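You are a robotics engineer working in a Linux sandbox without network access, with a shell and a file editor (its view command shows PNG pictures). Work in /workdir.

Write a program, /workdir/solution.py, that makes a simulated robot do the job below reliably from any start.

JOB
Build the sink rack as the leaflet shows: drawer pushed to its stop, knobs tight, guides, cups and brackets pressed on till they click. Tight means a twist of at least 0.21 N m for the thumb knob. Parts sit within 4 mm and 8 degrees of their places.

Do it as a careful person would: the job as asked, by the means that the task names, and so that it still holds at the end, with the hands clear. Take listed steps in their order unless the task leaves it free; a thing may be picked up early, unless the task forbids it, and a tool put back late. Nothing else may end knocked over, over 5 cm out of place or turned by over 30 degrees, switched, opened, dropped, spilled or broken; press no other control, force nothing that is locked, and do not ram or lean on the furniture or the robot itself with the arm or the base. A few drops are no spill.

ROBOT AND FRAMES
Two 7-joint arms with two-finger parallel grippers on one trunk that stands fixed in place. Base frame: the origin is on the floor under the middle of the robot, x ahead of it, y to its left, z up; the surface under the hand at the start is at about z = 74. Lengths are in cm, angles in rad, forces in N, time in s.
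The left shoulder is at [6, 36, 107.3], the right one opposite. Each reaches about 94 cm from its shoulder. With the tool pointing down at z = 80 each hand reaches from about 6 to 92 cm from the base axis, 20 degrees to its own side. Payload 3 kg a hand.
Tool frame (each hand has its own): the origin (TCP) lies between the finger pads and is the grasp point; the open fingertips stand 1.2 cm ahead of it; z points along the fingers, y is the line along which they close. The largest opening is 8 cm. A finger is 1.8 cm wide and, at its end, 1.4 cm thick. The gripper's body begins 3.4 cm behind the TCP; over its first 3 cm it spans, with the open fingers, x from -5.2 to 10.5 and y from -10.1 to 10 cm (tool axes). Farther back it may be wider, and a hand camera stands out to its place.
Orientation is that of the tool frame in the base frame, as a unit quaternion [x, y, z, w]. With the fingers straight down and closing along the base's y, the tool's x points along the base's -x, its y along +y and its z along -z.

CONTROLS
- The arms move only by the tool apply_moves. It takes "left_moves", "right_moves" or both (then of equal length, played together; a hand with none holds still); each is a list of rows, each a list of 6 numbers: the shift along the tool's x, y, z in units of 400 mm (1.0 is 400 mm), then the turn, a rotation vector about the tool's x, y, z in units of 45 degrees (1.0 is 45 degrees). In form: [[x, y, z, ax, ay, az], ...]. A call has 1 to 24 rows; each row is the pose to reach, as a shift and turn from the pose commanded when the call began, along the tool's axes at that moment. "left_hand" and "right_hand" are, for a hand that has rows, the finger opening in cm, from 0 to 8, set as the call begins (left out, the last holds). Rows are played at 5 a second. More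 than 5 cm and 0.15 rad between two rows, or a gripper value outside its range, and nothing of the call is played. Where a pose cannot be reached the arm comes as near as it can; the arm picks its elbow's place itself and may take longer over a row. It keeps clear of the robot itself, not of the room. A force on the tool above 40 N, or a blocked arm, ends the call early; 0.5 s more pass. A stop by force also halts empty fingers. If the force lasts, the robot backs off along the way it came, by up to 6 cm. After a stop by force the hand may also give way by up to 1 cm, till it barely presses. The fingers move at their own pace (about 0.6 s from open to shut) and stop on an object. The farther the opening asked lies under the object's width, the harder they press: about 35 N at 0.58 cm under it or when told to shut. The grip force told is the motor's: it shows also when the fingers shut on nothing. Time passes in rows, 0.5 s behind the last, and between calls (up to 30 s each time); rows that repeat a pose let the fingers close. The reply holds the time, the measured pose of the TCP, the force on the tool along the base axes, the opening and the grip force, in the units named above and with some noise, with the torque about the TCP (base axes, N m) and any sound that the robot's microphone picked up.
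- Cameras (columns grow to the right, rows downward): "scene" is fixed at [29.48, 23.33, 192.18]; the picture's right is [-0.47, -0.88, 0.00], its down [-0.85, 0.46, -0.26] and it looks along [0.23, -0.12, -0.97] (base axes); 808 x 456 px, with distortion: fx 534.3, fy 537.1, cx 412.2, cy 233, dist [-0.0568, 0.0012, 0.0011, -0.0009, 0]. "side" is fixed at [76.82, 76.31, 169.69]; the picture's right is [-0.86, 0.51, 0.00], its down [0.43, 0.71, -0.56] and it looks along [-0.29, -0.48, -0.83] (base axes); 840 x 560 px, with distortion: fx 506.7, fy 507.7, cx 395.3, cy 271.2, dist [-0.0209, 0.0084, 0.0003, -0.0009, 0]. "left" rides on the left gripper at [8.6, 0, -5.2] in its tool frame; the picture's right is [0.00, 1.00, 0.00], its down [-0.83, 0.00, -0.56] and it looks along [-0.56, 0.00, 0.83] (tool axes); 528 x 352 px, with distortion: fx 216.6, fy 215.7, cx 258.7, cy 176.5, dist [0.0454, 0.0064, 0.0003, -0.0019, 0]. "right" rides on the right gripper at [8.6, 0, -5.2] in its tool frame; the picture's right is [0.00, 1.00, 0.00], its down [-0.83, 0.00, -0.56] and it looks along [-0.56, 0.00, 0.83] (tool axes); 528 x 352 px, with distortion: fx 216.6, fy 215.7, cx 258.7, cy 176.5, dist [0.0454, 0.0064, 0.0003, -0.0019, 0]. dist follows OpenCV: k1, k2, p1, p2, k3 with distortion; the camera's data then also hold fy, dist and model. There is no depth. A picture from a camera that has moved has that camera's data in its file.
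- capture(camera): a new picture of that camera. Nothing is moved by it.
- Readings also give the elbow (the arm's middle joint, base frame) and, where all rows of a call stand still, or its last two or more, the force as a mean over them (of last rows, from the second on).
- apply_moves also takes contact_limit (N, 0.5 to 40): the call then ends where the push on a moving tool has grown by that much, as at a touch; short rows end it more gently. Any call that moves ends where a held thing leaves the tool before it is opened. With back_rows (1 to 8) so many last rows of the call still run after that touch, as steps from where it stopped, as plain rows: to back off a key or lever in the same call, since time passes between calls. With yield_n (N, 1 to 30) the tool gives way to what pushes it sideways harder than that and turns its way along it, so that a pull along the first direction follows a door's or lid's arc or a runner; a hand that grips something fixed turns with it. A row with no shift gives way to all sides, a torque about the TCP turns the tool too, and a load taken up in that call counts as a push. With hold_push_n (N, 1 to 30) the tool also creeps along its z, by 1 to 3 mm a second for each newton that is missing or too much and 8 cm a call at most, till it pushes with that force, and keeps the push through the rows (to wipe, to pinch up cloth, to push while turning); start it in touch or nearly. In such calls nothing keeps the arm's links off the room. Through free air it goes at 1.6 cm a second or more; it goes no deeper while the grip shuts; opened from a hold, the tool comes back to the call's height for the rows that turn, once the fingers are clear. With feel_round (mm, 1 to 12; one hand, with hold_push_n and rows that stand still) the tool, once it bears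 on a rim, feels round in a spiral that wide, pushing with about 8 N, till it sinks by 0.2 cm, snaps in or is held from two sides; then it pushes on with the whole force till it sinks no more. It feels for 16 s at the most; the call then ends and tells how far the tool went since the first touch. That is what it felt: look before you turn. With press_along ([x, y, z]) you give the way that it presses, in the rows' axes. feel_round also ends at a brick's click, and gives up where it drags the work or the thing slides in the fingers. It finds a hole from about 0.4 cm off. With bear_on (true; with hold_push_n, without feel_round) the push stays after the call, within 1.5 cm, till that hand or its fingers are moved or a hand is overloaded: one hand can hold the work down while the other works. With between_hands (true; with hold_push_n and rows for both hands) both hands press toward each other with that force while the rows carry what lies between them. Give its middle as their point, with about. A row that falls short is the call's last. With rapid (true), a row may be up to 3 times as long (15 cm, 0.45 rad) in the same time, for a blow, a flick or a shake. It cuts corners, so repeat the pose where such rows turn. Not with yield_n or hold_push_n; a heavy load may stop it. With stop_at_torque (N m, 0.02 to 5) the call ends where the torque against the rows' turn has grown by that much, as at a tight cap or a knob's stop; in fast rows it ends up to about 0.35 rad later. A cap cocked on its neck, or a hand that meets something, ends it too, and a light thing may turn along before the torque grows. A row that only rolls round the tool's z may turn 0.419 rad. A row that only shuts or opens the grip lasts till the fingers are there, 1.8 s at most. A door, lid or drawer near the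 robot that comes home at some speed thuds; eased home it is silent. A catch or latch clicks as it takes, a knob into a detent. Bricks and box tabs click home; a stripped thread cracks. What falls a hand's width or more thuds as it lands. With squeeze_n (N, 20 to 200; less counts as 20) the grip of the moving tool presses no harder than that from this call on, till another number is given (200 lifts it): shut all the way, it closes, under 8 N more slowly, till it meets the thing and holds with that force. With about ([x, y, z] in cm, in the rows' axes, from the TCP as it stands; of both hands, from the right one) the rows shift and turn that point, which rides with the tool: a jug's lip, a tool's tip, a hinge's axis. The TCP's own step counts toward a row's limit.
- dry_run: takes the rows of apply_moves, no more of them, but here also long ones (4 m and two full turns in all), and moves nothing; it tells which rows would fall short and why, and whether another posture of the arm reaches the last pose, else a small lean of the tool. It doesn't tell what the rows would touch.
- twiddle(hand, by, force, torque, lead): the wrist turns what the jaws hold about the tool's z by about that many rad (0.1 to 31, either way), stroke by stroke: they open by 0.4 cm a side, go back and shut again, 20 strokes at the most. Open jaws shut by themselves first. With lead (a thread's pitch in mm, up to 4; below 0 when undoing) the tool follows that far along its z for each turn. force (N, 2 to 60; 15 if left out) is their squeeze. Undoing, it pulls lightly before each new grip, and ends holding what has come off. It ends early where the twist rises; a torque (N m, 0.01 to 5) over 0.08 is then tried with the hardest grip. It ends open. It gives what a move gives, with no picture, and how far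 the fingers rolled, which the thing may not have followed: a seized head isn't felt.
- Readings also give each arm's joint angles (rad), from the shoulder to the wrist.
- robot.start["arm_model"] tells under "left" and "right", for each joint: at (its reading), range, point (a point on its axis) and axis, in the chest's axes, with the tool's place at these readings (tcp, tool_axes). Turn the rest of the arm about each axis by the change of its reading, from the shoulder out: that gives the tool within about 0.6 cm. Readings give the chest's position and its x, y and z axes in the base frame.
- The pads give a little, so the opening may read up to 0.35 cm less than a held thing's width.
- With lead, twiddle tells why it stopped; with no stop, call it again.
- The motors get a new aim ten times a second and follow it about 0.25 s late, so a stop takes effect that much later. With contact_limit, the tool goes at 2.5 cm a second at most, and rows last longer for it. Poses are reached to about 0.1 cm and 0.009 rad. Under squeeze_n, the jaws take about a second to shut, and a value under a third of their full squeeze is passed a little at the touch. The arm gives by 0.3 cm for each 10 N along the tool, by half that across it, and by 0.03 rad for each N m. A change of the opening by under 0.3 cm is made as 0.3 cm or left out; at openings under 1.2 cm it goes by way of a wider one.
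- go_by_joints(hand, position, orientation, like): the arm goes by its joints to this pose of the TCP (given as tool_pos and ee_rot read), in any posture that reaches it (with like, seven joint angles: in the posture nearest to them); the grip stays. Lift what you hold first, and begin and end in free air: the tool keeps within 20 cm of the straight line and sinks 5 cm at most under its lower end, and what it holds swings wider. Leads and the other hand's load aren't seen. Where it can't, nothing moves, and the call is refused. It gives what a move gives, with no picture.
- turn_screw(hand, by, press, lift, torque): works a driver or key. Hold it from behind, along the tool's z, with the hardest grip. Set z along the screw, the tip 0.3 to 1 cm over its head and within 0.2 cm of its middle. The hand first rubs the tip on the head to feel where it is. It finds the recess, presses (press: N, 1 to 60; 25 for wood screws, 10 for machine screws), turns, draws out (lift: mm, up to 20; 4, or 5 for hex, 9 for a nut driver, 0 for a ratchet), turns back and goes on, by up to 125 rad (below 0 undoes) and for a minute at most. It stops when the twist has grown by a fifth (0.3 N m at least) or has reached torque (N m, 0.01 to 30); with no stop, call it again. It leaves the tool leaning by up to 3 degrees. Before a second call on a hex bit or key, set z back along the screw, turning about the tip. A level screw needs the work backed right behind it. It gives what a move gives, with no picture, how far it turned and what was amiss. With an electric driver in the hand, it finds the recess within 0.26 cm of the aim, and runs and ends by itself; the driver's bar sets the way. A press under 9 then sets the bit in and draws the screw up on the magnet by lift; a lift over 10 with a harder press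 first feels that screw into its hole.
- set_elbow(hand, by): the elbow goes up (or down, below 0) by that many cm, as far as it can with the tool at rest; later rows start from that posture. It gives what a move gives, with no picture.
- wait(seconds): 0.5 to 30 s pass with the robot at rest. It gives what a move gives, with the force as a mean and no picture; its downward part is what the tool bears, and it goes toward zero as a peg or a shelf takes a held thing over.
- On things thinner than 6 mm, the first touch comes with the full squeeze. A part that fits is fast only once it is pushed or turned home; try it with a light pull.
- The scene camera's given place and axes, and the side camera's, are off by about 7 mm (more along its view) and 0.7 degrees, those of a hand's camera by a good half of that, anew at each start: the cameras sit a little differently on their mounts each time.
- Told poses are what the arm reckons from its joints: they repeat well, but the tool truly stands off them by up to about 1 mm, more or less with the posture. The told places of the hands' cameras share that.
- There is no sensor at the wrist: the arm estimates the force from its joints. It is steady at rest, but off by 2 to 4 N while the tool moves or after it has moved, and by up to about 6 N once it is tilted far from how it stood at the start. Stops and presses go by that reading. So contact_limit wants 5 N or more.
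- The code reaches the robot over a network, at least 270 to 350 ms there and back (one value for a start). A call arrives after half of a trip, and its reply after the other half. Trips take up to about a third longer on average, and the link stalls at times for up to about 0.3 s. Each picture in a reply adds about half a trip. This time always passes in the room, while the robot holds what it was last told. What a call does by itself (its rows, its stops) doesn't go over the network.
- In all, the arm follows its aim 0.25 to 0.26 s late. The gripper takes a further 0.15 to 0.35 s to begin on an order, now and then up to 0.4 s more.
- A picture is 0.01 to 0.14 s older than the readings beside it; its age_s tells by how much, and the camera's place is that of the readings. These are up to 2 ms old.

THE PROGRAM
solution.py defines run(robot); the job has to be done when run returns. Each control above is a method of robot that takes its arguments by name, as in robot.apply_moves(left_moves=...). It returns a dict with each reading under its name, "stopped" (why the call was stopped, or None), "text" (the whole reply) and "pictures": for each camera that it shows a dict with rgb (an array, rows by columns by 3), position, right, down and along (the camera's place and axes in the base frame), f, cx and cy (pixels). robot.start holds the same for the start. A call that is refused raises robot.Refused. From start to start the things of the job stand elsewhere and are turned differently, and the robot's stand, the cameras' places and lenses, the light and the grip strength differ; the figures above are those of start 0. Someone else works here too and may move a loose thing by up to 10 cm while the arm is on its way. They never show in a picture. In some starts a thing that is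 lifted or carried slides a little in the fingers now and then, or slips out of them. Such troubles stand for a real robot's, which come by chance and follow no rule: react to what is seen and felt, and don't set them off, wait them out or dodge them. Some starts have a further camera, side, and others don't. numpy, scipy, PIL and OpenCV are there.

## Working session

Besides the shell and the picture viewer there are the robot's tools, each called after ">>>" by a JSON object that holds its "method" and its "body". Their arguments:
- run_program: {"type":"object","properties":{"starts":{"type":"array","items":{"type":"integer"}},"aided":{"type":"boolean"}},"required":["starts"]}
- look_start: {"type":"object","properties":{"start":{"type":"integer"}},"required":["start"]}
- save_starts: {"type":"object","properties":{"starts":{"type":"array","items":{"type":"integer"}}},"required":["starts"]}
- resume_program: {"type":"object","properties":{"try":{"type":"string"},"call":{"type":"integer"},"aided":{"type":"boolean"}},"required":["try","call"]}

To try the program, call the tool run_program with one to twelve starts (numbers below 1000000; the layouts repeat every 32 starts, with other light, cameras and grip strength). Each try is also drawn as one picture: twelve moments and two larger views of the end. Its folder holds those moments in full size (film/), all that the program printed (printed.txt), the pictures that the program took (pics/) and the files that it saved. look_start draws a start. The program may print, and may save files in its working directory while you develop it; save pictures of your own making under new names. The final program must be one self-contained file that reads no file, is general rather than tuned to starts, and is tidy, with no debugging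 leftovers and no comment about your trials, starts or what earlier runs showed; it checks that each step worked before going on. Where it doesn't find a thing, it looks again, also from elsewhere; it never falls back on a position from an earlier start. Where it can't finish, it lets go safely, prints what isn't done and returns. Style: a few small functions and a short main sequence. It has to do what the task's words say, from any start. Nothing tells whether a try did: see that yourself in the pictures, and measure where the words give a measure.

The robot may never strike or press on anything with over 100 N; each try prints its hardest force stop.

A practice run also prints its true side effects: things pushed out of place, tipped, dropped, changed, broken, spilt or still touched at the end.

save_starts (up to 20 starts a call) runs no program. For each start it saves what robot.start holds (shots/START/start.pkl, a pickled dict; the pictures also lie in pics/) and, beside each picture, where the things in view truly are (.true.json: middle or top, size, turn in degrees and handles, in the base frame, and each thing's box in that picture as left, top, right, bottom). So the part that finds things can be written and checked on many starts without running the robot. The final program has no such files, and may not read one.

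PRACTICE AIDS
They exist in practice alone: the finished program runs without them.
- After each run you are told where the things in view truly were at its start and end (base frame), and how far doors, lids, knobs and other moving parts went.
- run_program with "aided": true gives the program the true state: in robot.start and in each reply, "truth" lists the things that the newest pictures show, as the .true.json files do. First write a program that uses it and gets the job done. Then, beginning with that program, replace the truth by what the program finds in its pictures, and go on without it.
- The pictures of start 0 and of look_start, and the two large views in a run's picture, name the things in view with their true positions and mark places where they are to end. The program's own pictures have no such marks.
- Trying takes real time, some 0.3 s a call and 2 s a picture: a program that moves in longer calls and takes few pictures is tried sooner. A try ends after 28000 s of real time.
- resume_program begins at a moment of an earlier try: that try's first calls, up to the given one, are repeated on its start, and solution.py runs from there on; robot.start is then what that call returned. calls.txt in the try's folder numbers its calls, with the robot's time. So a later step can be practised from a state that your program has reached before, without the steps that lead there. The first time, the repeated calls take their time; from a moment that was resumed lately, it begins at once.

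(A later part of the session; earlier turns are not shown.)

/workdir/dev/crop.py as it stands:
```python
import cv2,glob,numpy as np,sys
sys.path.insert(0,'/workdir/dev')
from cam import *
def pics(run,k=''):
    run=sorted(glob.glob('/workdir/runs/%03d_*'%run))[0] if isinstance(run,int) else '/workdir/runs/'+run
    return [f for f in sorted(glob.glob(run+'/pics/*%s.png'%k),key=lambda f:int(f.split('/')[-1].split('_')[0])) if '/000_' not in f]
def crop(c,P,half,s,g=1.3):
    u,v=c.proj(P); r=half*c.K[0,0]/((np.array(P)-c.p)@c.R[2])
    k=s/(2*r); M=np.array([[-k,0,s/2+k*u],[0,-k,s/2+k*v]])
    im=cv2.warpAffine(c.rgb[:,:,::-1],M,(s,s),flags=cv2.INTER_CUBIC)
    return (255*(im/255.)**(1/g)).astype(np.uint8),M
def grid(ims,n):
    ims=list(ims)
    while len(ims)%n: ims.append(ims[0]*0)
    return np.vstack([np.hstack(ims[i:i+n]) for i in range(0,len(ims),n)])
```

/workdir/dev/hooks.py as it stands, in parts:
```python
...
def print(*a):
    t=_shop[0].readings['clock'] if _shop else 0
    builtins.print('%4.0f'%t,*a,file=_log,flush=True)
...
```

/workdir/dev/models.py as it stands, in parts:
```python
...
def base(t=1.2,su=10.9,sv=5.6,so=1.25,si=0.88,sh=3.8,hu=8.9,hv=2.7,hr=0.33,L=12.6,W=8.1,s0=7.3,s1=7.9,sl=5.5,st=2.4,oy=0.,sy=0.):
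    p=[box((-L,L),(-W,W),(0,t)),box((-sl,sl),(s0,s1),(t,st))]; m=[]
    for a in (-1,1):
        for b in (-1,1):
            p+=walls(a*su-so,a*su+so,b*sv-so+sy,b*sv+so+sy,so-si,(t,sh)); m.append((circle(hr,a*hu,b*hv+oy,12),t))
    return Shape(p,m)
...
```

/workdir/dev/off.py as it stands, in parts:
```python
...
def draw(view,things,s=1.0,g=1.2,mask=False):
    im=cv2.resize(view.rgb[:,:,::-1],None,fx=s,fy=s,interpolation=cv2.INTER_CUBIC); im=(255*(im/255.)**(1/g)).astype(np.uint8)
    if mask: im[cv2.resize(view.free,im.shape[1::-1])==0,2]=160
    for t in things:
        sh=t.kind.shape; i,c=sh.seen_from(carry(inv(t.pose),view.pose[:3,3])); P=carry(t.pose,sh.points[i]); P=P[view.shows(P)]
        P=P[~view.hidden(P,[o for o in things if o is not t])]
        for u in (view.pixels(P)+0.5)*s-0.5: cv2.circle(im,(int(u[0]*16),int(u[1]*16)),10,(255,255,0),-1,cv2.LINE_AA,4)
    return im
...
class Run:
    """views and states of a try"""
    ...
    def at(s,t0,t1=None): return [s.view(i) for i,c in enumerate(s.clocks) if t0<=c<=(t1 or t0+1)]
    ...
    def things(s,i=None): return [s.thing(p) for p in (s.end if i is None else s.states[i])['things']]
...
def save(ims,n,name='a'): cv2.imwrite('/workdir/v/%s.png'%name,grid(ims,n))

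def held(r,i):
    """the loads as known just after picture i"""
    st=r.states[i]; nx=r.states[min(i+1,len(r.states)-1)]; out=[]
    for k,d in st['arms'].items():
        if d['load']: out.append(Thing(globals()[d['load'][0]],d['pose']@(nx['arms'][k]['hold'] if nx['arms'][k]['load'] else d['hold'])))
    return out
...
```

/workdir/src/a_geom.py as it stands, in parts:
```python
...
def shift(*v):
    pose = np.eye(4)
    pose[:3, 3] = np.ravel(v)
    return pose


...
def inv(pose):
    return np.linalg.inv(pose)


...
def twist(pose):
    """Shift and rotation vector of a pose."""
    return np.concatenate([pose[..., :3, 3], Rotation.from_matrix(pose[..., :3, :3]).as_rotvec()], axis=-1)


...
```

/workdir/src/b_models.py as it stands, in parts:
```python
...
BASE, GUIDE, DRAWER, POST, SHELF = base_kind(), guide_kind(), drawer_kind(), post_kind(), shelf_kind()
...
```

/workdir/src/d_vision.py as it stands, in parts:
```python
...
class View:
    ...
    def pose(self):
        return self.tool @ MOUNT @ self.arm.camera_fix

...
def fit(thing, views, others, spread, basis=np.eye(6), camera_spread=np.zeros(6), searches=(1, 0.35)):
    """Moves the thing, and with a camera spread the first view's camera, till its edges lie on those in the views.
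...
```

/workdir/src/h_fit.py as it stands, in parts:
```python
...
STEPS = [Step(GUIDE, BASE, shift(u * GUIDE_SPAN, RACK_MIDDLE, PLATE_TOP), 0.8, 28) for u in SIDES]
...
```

```bash
cd /workdir; for f in dev/hooks.py dev/m_try.py dev/build.py dev/off.py dev/lg.py dev/sh.py dev/ed.py dev/t10.py; do echo "#### $f"; cat $f; done; ls runs/015_start3 | head -50; du -sh runs; df -h . | tail -1; nproc
```

```text
#### dev/hooks.py
import os,pickle,time,builtins,traceback
START=int(os.getcwd().split('start')[-1]) if 'start' in os.getcwd() else -1
_log=open('log.txt','w'); _states=[]; _shop=[]
DEBUG=1
KINDS={k:v for k,v in list(globals().items()) if isinstance(v,Kind)}; KNAME={v:k for k,v in KINDS.items()}
def print(*a):
    t=_shop[0].readings['clock'] if _shop else 0
    builtins.print('%4.0f'%t,*a,file=_log,flush=True)
def say(*a): print(*a); builtins.print(*a)
def state_of(shop):
    pack=lambda t:(KNAME[t.kind],t.pose.copy(),t.fitted)
    return dict(clock=shop.readings['clock'],calls=shop.ncalls,things=[pack(t) for t in shop.things],
      arms={a.side:dict(pose=a.pose,width=a.width,fix=a.camera_fix,hold=a.hold,load=a.load and pack(a.load),joints=a.joints) for a in shop.arms})
_init,_call,_capture=Shop.__init__,Shop.call,capture
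def _i(self,robot): _init(self,robot); self.ncalls=0; _shop[:]=[self]
def _c(self,name,**kw):
    self.ncalls+=1; r=_call(self,name,**kw)
    for l in r.get('text','').split('\n'):
        if 'heard' in l: print('SOUND',l[:100])
    if r.get('stopped') and ('contact_limit' not in kw or 'left the' in r['stopped']): print('STOP',self.ncalls,r['stopped'][:150])
    return r
Shop.__init__,Shop.call=_i,_c
def capture(arm):
    v=_capture(arm); s=state_of(arm.shop); s['side']=arm.side; _states.append(s); v.number=arm.shop.ncalls
    with open('states.pkl','ab') as f: pickle.dump(s,f)
    return v
def snapshot(shop,name='end'):
    s=state_of(shop); s.update(table=None if shop.table is None else shop.table.astype(np.float16),ground=shop.ground.astype(np.float16)); pickle.dump(s,open(name+'.pkl','wb'))
def checkpoint(shop,name):
    if not any(a.load for a in shop.arms) or 1:
        shop.call('wait',seconds=0.5)
    d=dict(state_of(shop),table=None if shop.table is None else shop.table.astype(np.float16),ground=shop.ground.astype(np.float16),fitted=[t.fitted for t in shop.things],
           start={k:v for k,v in shop.first.items() if k!='pictures'},grips={a.side:a.load and vars(a.grip) for a in shop.arms},
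           extra={k:getattr(shop,k) for k in getattr(shop,'KEEP',())})
    pickle.dump(d,open('cp_%s.pkl'%name,'wb')); print('CHECKPOINT',name,shop.ncalls)
def restore(robot):
    import json
    if 'arm_model' in robot.start and robot.start['clock']<1: shop=Shop(robot); shop.first=robot.start; return shop,None
    import glob
    cps=[(f,pickle.load(open(f,'rb'))) for f in glob.glob('/workdir/runs/*_start%d/cp_*.pkl'%START)]
    f,d=min(cps,key=lambda c:abs(c[1]['clock']-robot.start['clock'])+np.abs(c[1]['arms']['left']['joints']-robot.start['left_joint angles']).sum()*20+np.abs(c[1]['arms']['right']['joints']-robot.start['right_joint angles']).sum()*20)
    class R: start=d['start']
    shop=Shop(R); shop.robot=robot; shop.first=d['start']; shop.readings.update(robot.start); shop.ncalls=d['calls']
    mk=lambda p:Thing(KINDS[p[0]],p[1])
    shop.things=[mk(p) for p in d['things']]
    for t,k in zip(shop.things,d['fitted']): t.fitted=k
    for a in shop.arms:
        s=d['arms'][a.side]; a.camera_fix,a.hold=s['fix'],s['hold']
        if s['load']: a.load=mk(s['load']); a.grip=Grip(**d['grips'][a.side])
    shop.table,shop.ground,shop.known=d['table'] if d['table'].dtype!=np.uint8 else d['table']*20.-10,d['ground'].astype(np.float32),True
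    shop.__dict__.update(d.get('extra',{}))
    say('resumed',f,d['clock'],robot.start['clock']); return shop,f.split('cp_')[-1][:-4]

def brief(reply):
    return ' | '.join(l for l in reply['text'].split('\n') if not l.startswith(('left_','right_','chest','clock')) and 'joints allow' not in l).replace('; the commanded pose is now the measured one','')
#### dev/m_try.py
def run(robot):
    shop,name=restore(robot); t=time.process_time()
    try:
        if name is None: take_stock(shop); name='0'
        for k in range(int(name),LAST):
            checkpoint(shop,k)
            for attempt in range(4):
                try: mount(shop,STEPS[k]); break
                except Trouble as e: say(k,e)
            else:
                if k<12 or any(a.load for a in shop.arms): break
        checkpoint(shop,k+1)
    except Exception: say(traceback.format_exc())
    snapshot(shop); say('cpu',round(time.process_time()-t))
LAST=17
#### dev/build.py
import glob,sys
parts=[open(f).read() for f in sorted(glob.glob('/workdir/src/[a-z]_*.py'))]
for f in sys.argv[1:]: parts.append('\n\n'+open(f).read())
open('/workdir/solution.py','w').write(''.join(parts))
compile(''.join(parts),'s','exec'); print(''.join(parts).count('\n'),'lines')
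#### dev/off.py
"""offline views from saved pictures"""
from lib import *
import json,glob,time,pickle
from crop import pics,grid
class FakeArm:
    def __init__(s,side): s.side=side; s.camera_fix=SAME; s.width=8.0; s.other=s; s.pose=SAME; s.load=None
class Far: width=8.0; pose=shift(0,0,300)
def load_views(files,width=8.0):
    arms={k:FakeArm(k) for k in('left','right')}; out=[]
    for f in files:
        d=json.load(open(f[:-4]+'.json')); d['rgb']=cv2.imread(f)[:,:,::-1]; a=arms['left' if 'left' in f.split('/')[-1] else 'right']; a.width=width
        a.pose=frame(d['position'],d['along'],np.array(d['down']))@inv(MOUNT); a.other=Far; v=View(a,d); v.name=f; out.append(v)
    return out
def truth(s): 
    T={}
    for f in glob.glob(f'/workdir/shots/{s%32}/pics/*.true.json'):
        for t in json.load(open(f))['things']: T[(t['name'],tuple(t['centre']))]=t
    return list(T.values())
def draw(view,things,s=1.0,g=1.2,mask=False):
    im=cv2.resize(view.rgb[:,:,::-1],None,fx=s,fy=s,interpolation=cv2.INTER_CUBIC); im=(255*(im/255.)**(1/g)).astype(np.uint8)
    if mask: im[cv2.resize(view.free,im.shape[1::-1])==0,2]=160
    for t in things:
        sh=t.kind.shape; i,c=sh.seen_from(carry(inv(t.pose),view.pose[:3,3])); P=carry(t.pose,sh.points[i]); P=P[view.shows(P)]
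        P=P[~view.hidden(P,[o for o in things if o is not t])]
        for u in (view.pixels(P)+0.5)*s-0.5: cv2.circle(im,(int(u[0]*16),int(u[1]*16)),10,(255,255,0),-1,cv2.LINE_AA,4)
    return im
def zoom(view,things,centre,half,size=400,g=1.3):
    u=view.pixels(np.array(centre,float)); r=half*216/max(3,carry(inv(view.pose),centre)[2]); s=size/2/r
    M=np.array([[s,0,size/2-s*u[0]],[0,s,size/2-s*u[1]]]); im=cv2.warpAffine(view.rgb[:,:,::-1],M,(size,size),flags=cv2.INTER_CUBIC); im=(255*(im/255.)**(1/g)).astype(np.uint8)
    for t in things:
        sh=t.kind.shape; i,c=sh.seen_from(carry(inv(t.pose),view.pose[:3,3])); P=carry(t.pose,sh.points[i]); P=P[view.shows(P)]
        P=P[~view.hidden(P,[o for o in things if o is not t])]
        for u in view.pixels(P)@M[:,:2].T+M[:,2]: cv2.circle(im,(int(u[0]*16),int(u[1]*16)),14,(255,255,0),-1,cv2.LINE_AA,4)
    return im
class Run:
    """views and states of a try"""
    def __init__(s,run,start=None):
        s.dir=glob.glob('/workdir/runs/%03d_start%s*'%(run,'' if start is None else start))[0] if start is None else '/workdir/runs/%03d_start%d'%(run,start)
        s.states=[]; f=open(s.dir+'/states.pkl','rb')
        try:
            while 1: s.states.append(pickle.load(f))
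        except EOFError: pass
        s.files=[p for p in sorted(glob.glob(s.dir+'/pics/*.png'),key=lambda f:int(f.split('/')[-1].split('_')[0])) if '/000_' not in p][-len(s.states):]
        s.arms={k:FakeArm(k) for k in('left','right')}; s.arms['left'].other=s.arms['right']; s.arms['right'].other=s.arms['left']
        s.calls=[t['calls'] for t in s.states]; s.clocks=[t['clock'] for t in s.states]
        try: s.end=pickle.load(open(s.dir+'/end.pkl','rb'))
        except Exception: s.end=s.states[-1]
    def view(s,i,fix=None):
        st=s.states[i]
        for k,a in s.arms.items():
            d=st['arms'][k]; a.pose,a.width,a.hold=d['pose'],d['width'],d['hold']; a.load=d['load'] and s.thing(d['load']); a.camera_fix=s.end['arms'][k]['fix']
        d=json.load(open(s.files[i][:-4]+'.json')); d['rgb']=cv2.imread(s.files[i])[:,:,::-1]; v=View(s.arms[st['side']],d); v.i=i; v.clock=st['clock']; return v
    def at(s,t0,t1=None): return [s.view(i) for i,c in enumerate(s.clocks) if t0<=c<=(t1 or t0+1)]
    def before(s,t,n): return [s.view(i) for i in [i for i,c in enumerate(s.clocks) if c<=t+0.6][-n:]]
    def thing(s,p): return Thing(globals()[p[0]],p[1].copy(),p[2])
    def things(s,i=None): return [s.thing(p) for p in (s.end if i is None else s.states[i])['things']]
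def label(im,text): cv2.putText(im,text,(4,14),0,0.5,(0,0,255),1); return im
def save(ims,n,name='a'): cv2.imwrite('/workdir/v/%s.png'%name,grid(ims,n))

def held(r,i):
    """the loads as known just after picture i"""
    st=r.states[i]; nx=r.states[min(i+1,len(r.states)-1)]; out=[]
    for k,d in st['arms'].items():
        if d['load']: out.append(Thing(globals()[d['load'][0]],d['pose']@(nx['arms'][k]['hold'] if nx['arms'][k]['load'] else d['hold'])))
    return out
def show(run,start,t0,t1,n=3,s=1.0,name='a',model=True,step=1):
    r=Run(run,start); ims=[]
    for v in r.at(t0,t1)[::step]:
        ims.append(label(draw(v,(r.things(min(v.i+1,len(r.states)-1))+held(r,v.i)) if model else [],s),'%d %s'%(v.clock,v.arm.side)))
    save(ims,n,name); return r
#### dev/lg.py
import sys,glob,re
run,start=sys.argv[1:3]; t0=float(sys.argv[3]) if len(sys.argv)>3 else 0; t1=float(sys.argv[4]) if len(sys.argv)>4 else 1e9; w=int(sys.argv[5]) if len(sys.argv)>5 else 170
on=False
for l in open('/workdir/runs/%03d_start%s/log.txt'%(int(run),start)):
    m=re.match(r'\s*(\d+) ',l)
    if m: on=t0<=float(m.group(1))<=t1
    if on: print(re.sub(r' +',' ',l.rstrip())[:w])
#### dev/sh.py
from off import *
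import sys
a=sys.argv[1:]; show(int(a[0]),int(a[1]),float(a[2]),float(a[3]),int(a[4]) if len(a)>4 else 3,float(a[5]) if len(a)>5 else 1.0,model=len(a)<7)
#### dev/ed.py
def sub(f,a,b,n=1):
    f='/workdir/src/'+f if '/' not in f else f
    s=open(f).read(); assert a in s,(f,a); open(f,'w').write(s.replace(a,b,n))
def cut(f,a,b,new):
    """replace from marker a up to (not including) marker b"""
    f='/workdir/src/'+f if '/' not in f else f
    s=open(f).read(); i=s.index(a); j=s.index(b,i+1) if b else len(s); open(f,'w').write(s[:i]+new+s[j:])
#### dev/t10.py
"""replays the vision part of the stock taking on saved views"""
from off import *
import sys,re,lib
g=vars(lib); g['DEBUG']=0
NAMES={'base':BASE,'drawer':DRAWER,'post':POST,'shelf':SHELF,'rod':ROD,'guide':GUIDE,'knob':KNOB,'cup':CUP,'bracket':BRACKET}
def err(t,s):
    c=[np.array(x['centre']) for x in truth(s) if x['name'].split()[-1]==t.kind.name]
    return min([np.linalg.norm(t.middle-x) for x in c]+[99])
class R: start=pickle.load(open('/workdir/shots/0/start.pkl','rb'))
def replay(run,s):
    r=Run(run,s); V=[r.view(i) for i in range(22)]; fixes={k:a.camera_fix for k,a in r.arms.items()}
    for a in r.arms.values(): a.camera_fix=SAME
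    shop=Shop(R); out=[]
    g['survey']=lambda shop:V[:12]
    def cal(arm,base):
        vs=[v for v in V[12:] if v.arm.side==arm.side]
        for _ in range(2):
            base.pose[2,3]=TABLE; fit(base,vs,shop.without(base),BASE.slack(base.pose)*(1,1,.2,.5,.5,1),camera_spread=CAMERA_SLACK)
        return vs
    g['calibrate']=cal; g['inspect']=lambda *a:True
    def se(kind,*a,**k):
        t=time.process_time(); w,p=_search(kind,*a,**k); out.append('%s %.2f %.1f (%.0fs)'%(kind.name,w,err(Thing(kind,p),s) if w else 0,time.process_time()-t)); return w,p
    g['search']=se; t=time.process_time(); take_stock(shop); g['search']=_search
    print(run,s,'cpu',round(time.process_time()-t),'; '.join(out))
    print('    ',[(x.kind.name,round(err(x,s),1)) for x in shop.things[:7]],[(x.middle[:2].round(1).tolist(),round(np.degrees(np.arctan2(x.pose[1,0],x.pose[0,0])),1)) for x in shop.things if x.kind in(DRAWER,DRAWER_TRAY,SHELF_TRAY)])
    return shop,V
_search=search
if __name__=='__main__':
    for a in sys.argv[1:]: replay(*map(int,a.split(':')))
calls.txt
cp_0.pkl
cp_1.pkl
cp_10.pkl
cp_11.pkl
cp_12.pkl
cp_13.pkl
cp_14.pkl
cp_15.pkl
cp_16.pkl
cp_17.pkl
cp_2.pkl
cp_3.pkl
cp_4.pkl
cp_5.pkl
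cp_6.pkl
cp_7.pkl
cp_8.pkl
cp_9.pkl
end.pkl
film
film.png
log.txt
pics
printed.txt
solution.py
states.pkl
802M	runs
/dev/vda        252G  2.5G   79G   4% /
2
```

View /workdir/start0/pics/000_scene.png

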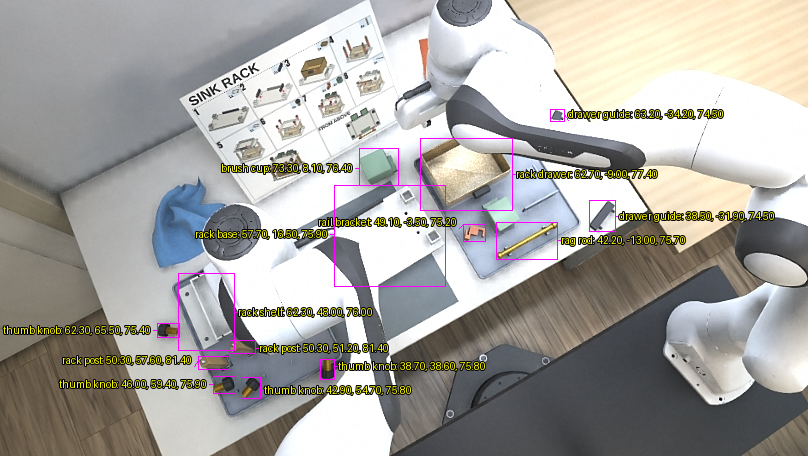

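View /workdir/runs/015_start3/film.png

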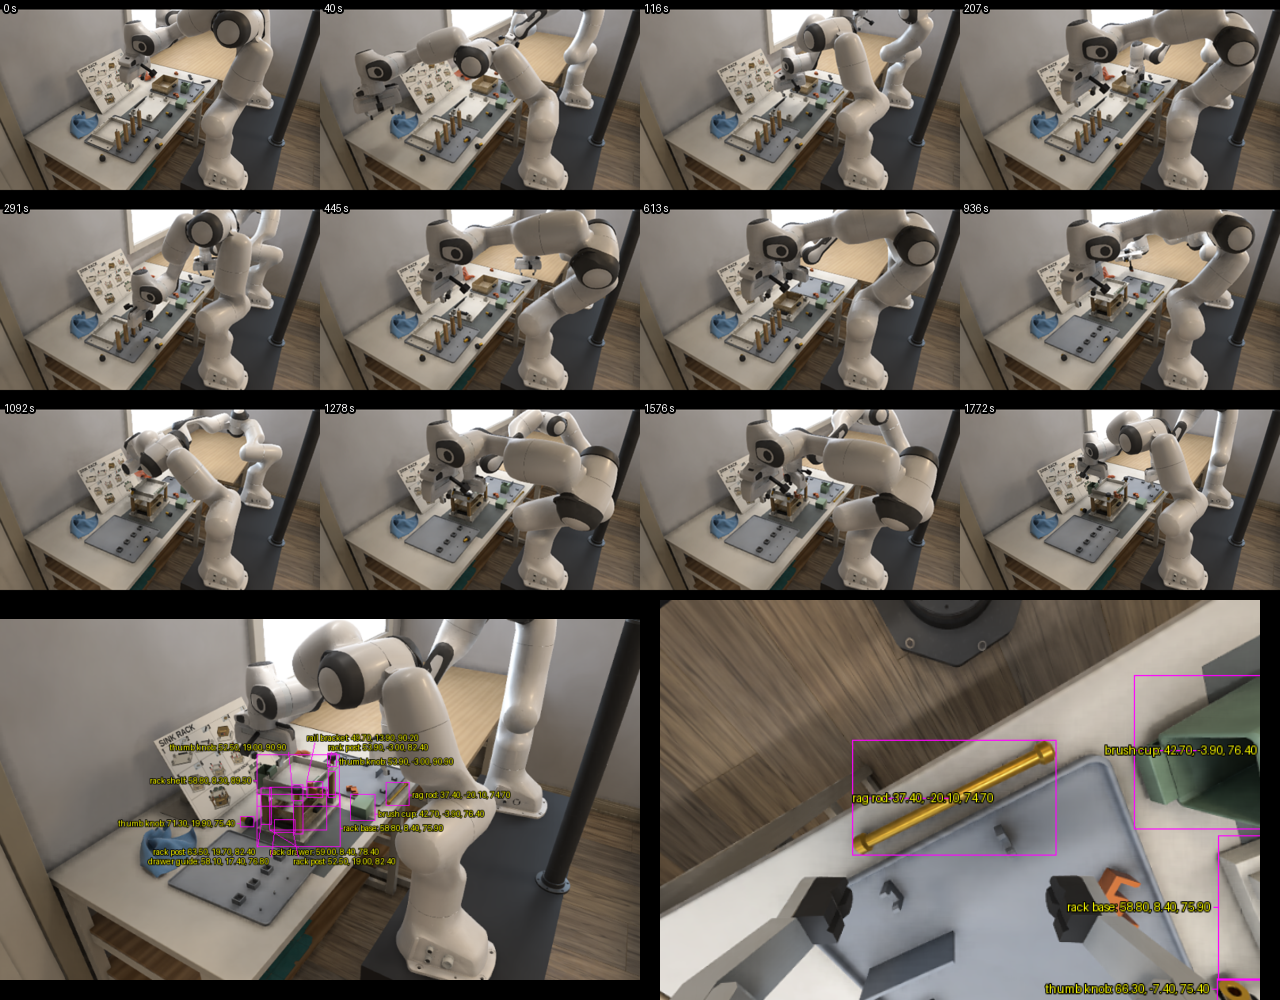

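```bash
cd /workdir; python dev/lg.py 15 3 870 1300 200 | head -150; ls v | head -40
```

```text
 875 height [ 0.05 0.03 -0. ]
 875 height [ 0.05 0.03 -0. ]
 878 press 8 {}
 878 height [ 0.08 -0.04 -0.02]
 886 rack 0.53 [-0.12 0.03 -0. -0. -0.01 -0.24]
 886 check shelf 1.09 1 [ 0.12 0.04 -0.14 -0.07 0.14 0.05]
 888 CHECKPOINT 8 421
 907 inspect knob [35.7 35.2 75.4] 2 0.85 [0.2 2.2]
 907 pick knob [35.9 35.1 75.3] right [0.4 0. 1. ] 0.7 4.8 0.6 [ 0.08 0.21 -0.97]
 910 front 1.19 [0.02 0.16]
 916 clasp right 1.6 1.51 32.9 [0.2 0.6 0.3]
 920 held right 1 1.51 [0.56 0.56] [-0.01 -0.01 -0.01 0.02 -0.67 -0.11]
 920 options right inf 4.2 12
 920 meeting 50 3.3 [ 60. -10. 95.] [[-0.33, 0.94, -0.01], [-0.11, -0.32, -0.94]]
 944 held right 2 1.51 [0.08 0.09] [-0.05 -0.01 0.04 -0.04 -0.59 -0.3 ]
 951 clasp left 2.8 2.63 33.0 [ 0.8 1.5 -0.9]
 956 held left 2 2.63 [0.39 0.39] [ 0.07 -0. 0.09 0.53 0.03 -0. ]
 960 options left 0.0 6.2 240
 963 held left 1 2.63 [0.59 0.55] [-0.06 -0.01 0.08 0.32 -0.06 -0. ]
 963 rack 0.42 [-0.02 0.01 -0.02 -0.06 -0.02 -0.1 ]
 966 rack 0.4 [ 0.02 0.02 -0.01 -0.05 -0.06 0. ]
 971 touch [1.82 0.21] [1.1 0.4 2.9] ose now lies on the row's line, as far along as the tool got
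 971 height [ 0.09 -0.1 1.67]
 974 press 6 {}
 974 height [ 0.1 -0.11 1.66]
 985 knob 0.39 [0.14 0.01 1.12] 111.95
1002 STOP 471 the jaws are shut, and hold nothing
1002 twiddle fingers rolled: 0.0 | strokes: 0 | stopped: the jaws are shut, and hold nothing [-0.19 0.4 0.04]
1002 knob 0.24 [0.13 0.05 1.04] 92.62
1016 rack 0.29 [ 0.05 -0.18 0.03 -0.01 0.04 0.34]
1016 check knob 0.29 1 [ 0.26 -0.02 1.05 -6.93 -1.59 -0.14]
1019 CHECKPOINT 9 481
1027 inspect knob [55. 55.8 75. ] 2 0.86 [0.1 7.3]
1027 pick knob [55. 55.7 75.1] left [0.2 0. 3.1] 0.7 8.0 0.8 [-0.27 0.14 -0.95]
1031 front 1.11 [0.01 0.07]
1037 clasp left 2.8 2.66 32.9 [1.7 0.1 3. ]
1040 held left 1 2.66 [0.6 0.52] [-0.01 -0.01 0.05 0.01 -0.81 -0.04]
1040 options left inf 7.2 247
1040 meeting 51 2.9 [ 60. -14. 97.] [[0.21, -0.39, -0.9], [-0.38, 0.81, -0.44]]
1056 held left 2 2.66 [0.55 0.57] [-0.01 0.02 0.03 -0.02 -1.28 -0.38]
1063 clasp right 1.6 1.51 33.0 [2.6 4.9 3.2]
1068 held right 2 1.51 [0.49 0.4 ] [-0.12 -0. 0.07 -0.22 -0.28 0.04]
1072 options right inf 3.0 0
1072 meeting 35 5.0 [ 66. -14. 104.] [[0.08, 1.0, -0.02], [-0.09, -1.0, 0.02]]
1085 held right 2 1.51 [0.54 0.54] [ 0.09 -0.02 -0.07 0.43 0.46 0.04]
1092 clasp left 2.8 2.69 32.7 [-1.1 4.3 0.2]
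1097 held left 2 2.69 [0.59 0.58] [ 0. -0.01 -0.07 -0.03 0.75 0.02]
1101 options left 0.0 6.5 245
1106 held left 1 2.69 [0.67 0.7 ] [-0.07 -0.01 0.04 0.05 -0.7 -0. ]
1106 rack 0.26 [ 0.3 0.01 0. 0.03 -0.03 -0.11]
1109 rack 0.22 [-0.01 0.02 0.01 0.04 -0.07 0.04]
1113 touch [1.74 0.28] [ 1.7 -0.2 2.4] ose now lies on the row's line, as far along as the tool got
1113 height [ 0.09 -0.05 1.59]
1117 press 6 {}
1117 height [ 0.07 -0.07 1.58]
1119 SOUND heard: thud
1130 knob 0.13 [0.15 0.11 1.89] 112.04
1146 STOP 545 the jaws are shut, and hold nothing
1146 twiddle fingers rolled: 0.0 | strokes: 0 | stopped: the jaws are shut, and hold nothing [-0.03 -0.11 0.05]
1146 knob 0.17 [0.18 0.08 1.31] 93.43
1160 rack 0.31 [-0.34 -0.07 0.03 0.01 -0.07 -0.12]
1160 check knob 0.11 1 [-0.15 0.08 1.34 2.25 -5.6 0.28]
1162 CHECKPOINT 10 554
1169 inspect knob [44.9 8.9 75.2] 2 0.85 [0.2 0.7]
1169 pick knob [44.9 8.9 75.4] right [0.4 0. 3.1] 0.4 11.3 4.1 [-0. -0. -1.]
1181 front 0.67 [0.04 0.71]
1188 clasp right 2.8 2.66 33.2 [-1. 0.9 -0.7]
1191 held right 1 2.66 [0.43 0.46] [-0.06 -0.02 0.04 0.08 1.21 0.33]
1191 options right inf 7.2 247
1191 meeting 47 2.6 [ 67. -21. 93.] [[-0.38, 0.8, -0.47], [0.35, -0.34, -0.87]]
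1213 held right 2 2.66 [0.56 0.53] [-0.05 -0.03 0.04 0.1 1.51 0.35]
1220 clasp left 1.6 1.51 33.2 [0.9 0.9 1.3]
1225 held left 2 1.51 [0.52 0.42] [ 0.08 0. 0.06 -0.01 -0.52 0. ]
1229 options left inf 3.0 9
1229 meeting 26 5.0 [ 67. -18. 106.] [[-0.09, -0.99, -0.08], [0.09, 0.99, 0.07]]
1239 held left 2 1.51 [0.16 0.13] [ 0.01 -0. 0.01 -0.06 -0.21 0.01]
1246 clasp right 2.8 2.69 32.7 [-2.2 1.5 0.8]
1251 held right 2 2.69 [0.41 0.42] [ 0.1 0.02 0.05 -0.34 0.92 0.01]
1255 options right 0.0 6.2 240
1264 held right 1 2.69 [0.56 0.51] [-0.07 -0.02 0.04 0.16 -0.51 -0.02]
1264 rack 0.32 [ 0.04 0.16 -0.06 -0.05 -0.02 0.19]
1267 rack 0.28 [-0.02 0.02 -0.02 -0.05 0.01 -0.08]
1272 touch [1.3 0.2] [ 0.4 -0.7 0.8] ose now lies on the row's line, as far along as the tool got
1272 height [ 0.06 -0.02 1.15]
1275 press 6 {}
1275 height [0.05 0.01 1.13]
1294 knob 0.79 [-0.1 0.09 1.09] 112.1
a.png
all_truth.txt
b.png
c.png
sc0.png
sc1.png
sc2.png
sc3.png
```

```bash
cd /workdir; python dev/lg.py 15 3 1295 1800 170 | grep -v "held\|options\|meeting" | head -90; echo; grep -n "CHECKPOINT" runs/015_start8/log.txt | tail -8; python dev/lg.py 15 8 900 1800 170 | grep -v "held\|options\|meeting\|rack\|height" | tail -50
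```

```text
1311 STOP 625 the jaws are shut, and hold nothing
1311 twiddle fingers rolled: 0.0 | strokes: 0 | stopped: the jaws are shut, and hold nothing [0.14 0.1 0.07]
1311 knob 1.02 [-0.09 0.1 1.1 ] 92.47
1325 rack 0.36 [ 0.04 -0.01 -0.02 -0.09 0.12 0.04]
1325 check knob 0.55 1 [-0.07 -0.02 1.03 0.5 0.52 -0.89]
1327 CHECKPOINT 11 635
1342 inspect knob [43.6 35.2 75.5] 2 0.95 [0.1 0.7]
1342 pick knob [43.7 35.3 75.6] left [0. 0. 3.5] 0.7 inf 0.0 [0.14 0.99 0.02]
1342 11 there is no way to take the knob
1349 inspect knob [43.7 35.3 75.6] 2 1.01 [0. 0.5]
1349 pick knob [43.7 35.3 75.6] left [0.9 0. 0.9] 0.4 10.2 5.6 [-0.03 -0.24 -0.97]
1353 front 1.08 [0.01 0.13]
1360 clasp left 1.6 1.46 32.8 [ 1.2 -0.4 0.4]
1382 clasp right 2.8 2.66 32.8 [-0.8 2. 0. ]
1400 rack 0.39 [-0.14 -0.18 0.06 -0.02 -0.03 -0.11]
1404 rack 0.31 [-0.02 -0.01 0.03 -0.04 -0.05 -0.04]
1408 touch [1.3 0.24] [ 0. -2.2 1.6] ose now lies on the row's line, as far along as the tool got
1408 height [ 0.03 -0.01 1.15]
1412 press 6 {}
1412 height [0.05 0.01 1.15]
1424 knob 0.93 [-0.07 0.09 1.09] 111.8
1441 STOP 688 the jaws are shut, and hold nothing
1441 twiddle fingers rolled: 0.0 | strokes: 0 | stopped: the jaws are shut, and hold nothing [0.12 0. 0.13]
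1441 knob 1.11 [-0.07 0.12 1.06] 92.53
1460 rack 0.28 [-0.33 0.04 -0.02 0.02 -0.02 0.06]
1460 check knob 0.91 1 [-0.08 0.28 1. -0.75 1.29 0.22]
1462 CHECKPOINT 12 700
1470 inspect bracket [ 73.7 -48.2 74.7] 2 1.11 [0.1 1.2]
1470 pick bracket [ 73.7 -48.2 74.7] right [-0.9 0. 0.8] 0.7 9.2 0.4 [ 0.23 0.15 -0.96]
1474 front 1.28 [0.05 0.27]
1481 clasp right 1.1 1.06 32.9 [-1.8 0. -0.1]
1505 clasp left 1.2 1.15 33.1 [-0.3 1.2 1.2]
1534 clasp right 1.1 1.06 33.1 [-2.5 0.6 2.3]
1552 rack 0.3 [-0.4 -0.13 0. -0.07 -0.01 0.17]
1556 rack 0.26 [ 0.01 -0. -0.02 -0.09 -0.02 -0.07]
1561 touch [0.56 0.35] [ 0.5 -0.7 2.4] ose now lies on the row's line, as far along as the tool got
1561 height [0.07 0.05 0.4 ]
1561 height [0.07 0.05 0.4 ]
1564 press 28 {}
1564 height [0.17 0.27 0.26]
1574 rack 0.24 [ 0.03 -0.02 0. 0.04 0.03 0.28]
1574 check bracket 1.12 1 [ 0.18 0.06 0.16 -1.57 -10.26 -0.15]
1576 CHECKPOINT 13 762
1585 inspect bracket [ 51.2 -12.8 75. ] 2 1.15 [0.1 2.6]
1585 pick bracket [ 51.2 -12.7 75.1] left [0. 0. 1.] 0.7 inf 0.0 [-0.76 -0.65 0.03]
1585 13 there is no way to take the bracket
1596 inspect bracket [ 51.2 -12.7 75.1] 2 1.17 [0.1 1.6]
1596 pick bracket [ 51.2 -12.7 75.1] left [0. 0. 1.] 0.7 inf 0.0 [-0.76 -0.65 -0. ]
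1596 13 there is no way to take the bracket
1608 inspect bracket [ 51.2 -12.7 75.1] 2 1.1 [0.1 2. ]
1608 pick bracket [ 51.2 -12.7 75.1] left [0. 0. 1.] 0.7 inf 0.0 [-0.76 -0.65 0.03]
1608 13 there is no way to take the bracket
1619 inspect bracket [ 51.2 -12.7 75.1] 2 1.22 [0.1 2. ]
1619 pick bracket [ 51.3 -12.7 75.1] left [0. 0. 1.] 0.7 inf 0.0 [-0.76 -0.65 -0. ]
1619 13 there is no way to take the bracket
1622 CHECKPOINT 14 779
1641 inspect cup [ 48.5 -21.4 77.8] 2 0.94 [0.1 0.8]
1641 pick cup [ 48.4 -21.4 77.8] left [0. 0. 0.6] 0.7 1.4 0.0 [-0. -0. -1.]
1644 front 1.1 [0.05 0.23]
1651 clasp left 1.1 1.06 33.5 [ 0. -1. 0.8]
1659 rack 0.37 [ 0.05 -0.13 0.03 0. 0.06 -0.39]
1662 rack 0.34 [ 0.02 0.02 -0. -0.03 0.07 -0.1 ]
1668 touch [0.53 0.16] [1.9 0.5 2.1] ose now lies on the row's line, as far along as the tool got
1668 height [ 0.06 -0.01 0.38]
1668 height [ 0.06 -0.01 0.38]
1671 SOUND heard: thud
1671 press 28 {} heard: thud
1671 height [ 0.48 -0.13 0.19]
1680 rack 0.37 [ 0.16 0.09 -0. -0.03 0.04 -0.33]
1680 check cup 0.97 1 [-0.03 0.05 0.12 -1.27 -4.63 0.47]
1683 CHECKPOINT 15 810
1693 inspect cup [42.7 -3.9 76.5] 2 0.92 [0.1 0.7]
1693 pick cup [42.7 -3.9 76.4] left [0. 0. 0.6] 0.7 inf 0.0 [-0.02 0.99 -0.16]
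1693 15 there is no way to take the cup
1700 inspect cup [42.7 -3.9 76.4] 2 0.93 [0. 0.1]
1700 pick cup [42.7 -3.9 76.4] left [0. 0. 0.6] 0.7 inf 0.0 [-0.02 0.99 -0.16]
1700 15 there is no way to take the cup
1708 inspect cup [42.7 -3.9 76.4] 2 0.92 [0. 0.1]
1708 pick cup [42.7 -3.9 76.4] left [0. 0. 0.6] 0.7 inf 0.0 [-0.02 0.99 -0.16]
1708 15 there is no way to take the cup
1716 inspect cup [42.7 -3.9 76.4] 2 0.92 [0. 0.]
1716 pick cup [42.7 -3.9 76.4] left [0. 0. 0.6] 0.7 inf 0.0 [-0.02 0.99 -0.16]
1716 15 there is no way to take the cup
1718 CHECKPOINT 16 827
1732 inspect rod [ 37.4 -20.2 74.6] 2 0.97 [0.2 0.5]
1732 pick rod [ 37.4 -20.1 74.7] left [0. 0. 0.6] 0.7 inf 0.0 [0. 0. 1.]
1732 16 there is no way to take the rod
1744 inspect rod [ 37.4 -20.1 74.7] 2 1.06 [0. 0.1]
1744 pick rod [ 37.4 -20.1 74.7] left [0. 0. 0.6] 0.7 inf 0.0 [ 0. -0. 1.]
1744 16 there is no way to take the rod

96: 474 CHECKPOINT 3 207
112: 529 CHECKPOINT 4 237
128: 582 CHECKPOINT 5 265
144: 636 CHECKPOINT 6 293
160: 687 CHECKPOINT 7 321
185: 791 CHECKPOINT 8 374
215: 940 CHECKPOINT 9 448
228: 989 CHECKPOINT 10 469
 906 knob 0.36 [-0.06 -0.13 1.11] 111.59
 922 STOP 438 the jaws are shut, and hold nothing
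 922 twiddle fingers rolled: 0.0 | strokes: 0 | stopped: the jaws are shut, and hold nothing [0.03 0.18 0.12]
 922 knob 0.32 [-0.06 -0.14 1.13] 92.68
 938 check knob 0.31 2 [ 0.04 -0.14 1.17 4.16 -6.69 1.15]
 940 CHECKPOINT 9 448
 956 inspect knob [47.8 34.3 75.5] 2 1.2 [0.2 1.8]
 956 pick knob [48. 34.5 75.5] left [0. 0. 3.5] 0.7 inf 0.0 [ 0.68 -0.72 0.15]
 956 9 there is no way to take the knob
 974 inspect knob [48. 34.5 75.5] 2 0.89 [0.1 2.8]
 974 pick knob [47.9 34.4 75.5] left [0. 0. 3.5] 0.7 inf 0.0 [ 0.67 -0.72 0.19]
 974 9 there is no way to take the knob
 980 inspect knob [47.9 34.4 75.5] 2 0.91 [0.1 3.1]
 980 pick knob [48. 34.4 75.5] left [0. 0. 3.5] 0.7 inf 0.0 [ 0.69 -0.71 0.16]
 980 9 there is no way to take the knob
 987 inspect knob [48. 34.4 75.5] 2 0.9 [0. 2.9]
 987 pick knob [48. 34.4 75.5] left [0. 0. 3.5] 0.7 inf 0.0 [ 0.68 -0.71 0.18]
 987 9 there is no way to take the knob
 989 CHECKPOINT 10 469
 989 cpu 94
```

```bash
cd /workdir/dev; cat lib.py; cat > t12.py <<'E'
from off import *
r=Run(15,3)
np.set_printoptions(precision=2,suppress=True,linewidth=150)
ref=None
for t0,t1 in ((960,968),(1104,1110),(1262,1268),(1398,1405),(1550,1557),(1657,1663),(1565,1575),(1672,1681)):
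    V=r.at(t0,t1); i=V[0].i; T=r.things(i); sh=[t for t in T if t.kind is SHELF][0]; base=[t for t in T if t.kind is BASE][0]
    for v in V: v.hands+=held(r,v.i)
    if ref is None: ref=base.pose@STEPS[7].place
    out=[]
    for du in (-.25,0,.25):
        sh.pose=ref@shift(du,du*.4,0)
        a=fit(sh,V,[t for t in T if t is not sh],np.array([0.3,0.3,0.08,0.003,0.003,0.015]))
        out.append('%.2f %s'%(a,(twist(inv(ref)@sh.pose)*[1,1,1,57,57,57])[[0,1,2,5]]))
    print(t0,len(V),V[0].arm.side,' | '.join(out))
print(ref)
V=r.at(1104,1110)+r.at(1550,1557); ims=[]
for v in V:
    T=r.things(v.i); sh=[t for t in T if t.kind is SHELF][0]; sh.pose=ref; ims.append(draw(v,[sh]+held(r,v.i),1.4))
save(ims,2)
E
python t12.py
```

```text
"""loads the src modules into one namespace"""
import glob as _g
for _f in sorted(_g.glob('/workdir/src/[a-z]_*.py')): exec(compile(open(_f).read(),_f,'exec'),globals())
np.set_printoptions(precision=2,suppress=True,linewidth=200)
960 2 left 0.54 [ 0.11  0.03 -0.04  0.05] | 0.54 [ 0.11  0.04 -0.04  0.06] | 0.54 [ 0.11  0.04 -0.04  0.06]
1104 2 left 0.41 [ 0.06 -0.05 -0.02  0.22] | 0.41 [ 0.06 -0.05 -0.03  0.22] | 0.41 [ 0.07 -0.05 -0.03  0.2 ]
1262 2 right 0.37 [ 0.15  0.14 -0.09  0.16] | 0.37 [ 0.14  0.14 -0.09  0.18] | 0.37 [ 0.15  0.14 -0.09  0.17]
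1398 2 right 0.47 [ 0.08 -0.02 -0.12  0.23] | 0.48 [ 0.08 -0.02 -0.12  0.24] | 0.48 [ 0.08 -0.02 -0.12  0.23]
1550 2 right 0.33 [ 0.08  0.15 -0.08  0.06] | 0.33 [ 0.09  0.15 -0.07  0.08] | 0.32 [ 0.09  0.14 -0.07  0.08]
1657 2 left 0.39 [-0.03  0.05 -0.04  0.05] | 0.38 [-0.03  0.05 -0.04  0.04] | 0.38 [-0.03  0.05 -0.04  0.05]
1565 2 right 0.38 [-0.02  0.19 -0.09  0.57] | 0.38 [-0.02  0.19 -0.09  0.58] | 0.38 [-0.02  0.2  -0.09  0.59]
1672 2 left 0.40 [ 0.09  0.13 -0.05 -0.32] | 0.40 [ 0.09  0.13 -0.05 -0.33] | 0.40 [ 0.09  0.13 -0.05 -0.32]
[[ 0.07  1.   -0.   58.67]
 [-1.    0.07 -0.    8.35]
 [-0.    0.    1.   87.88]
 [ 0.    0.    0.    1.  ]]
```

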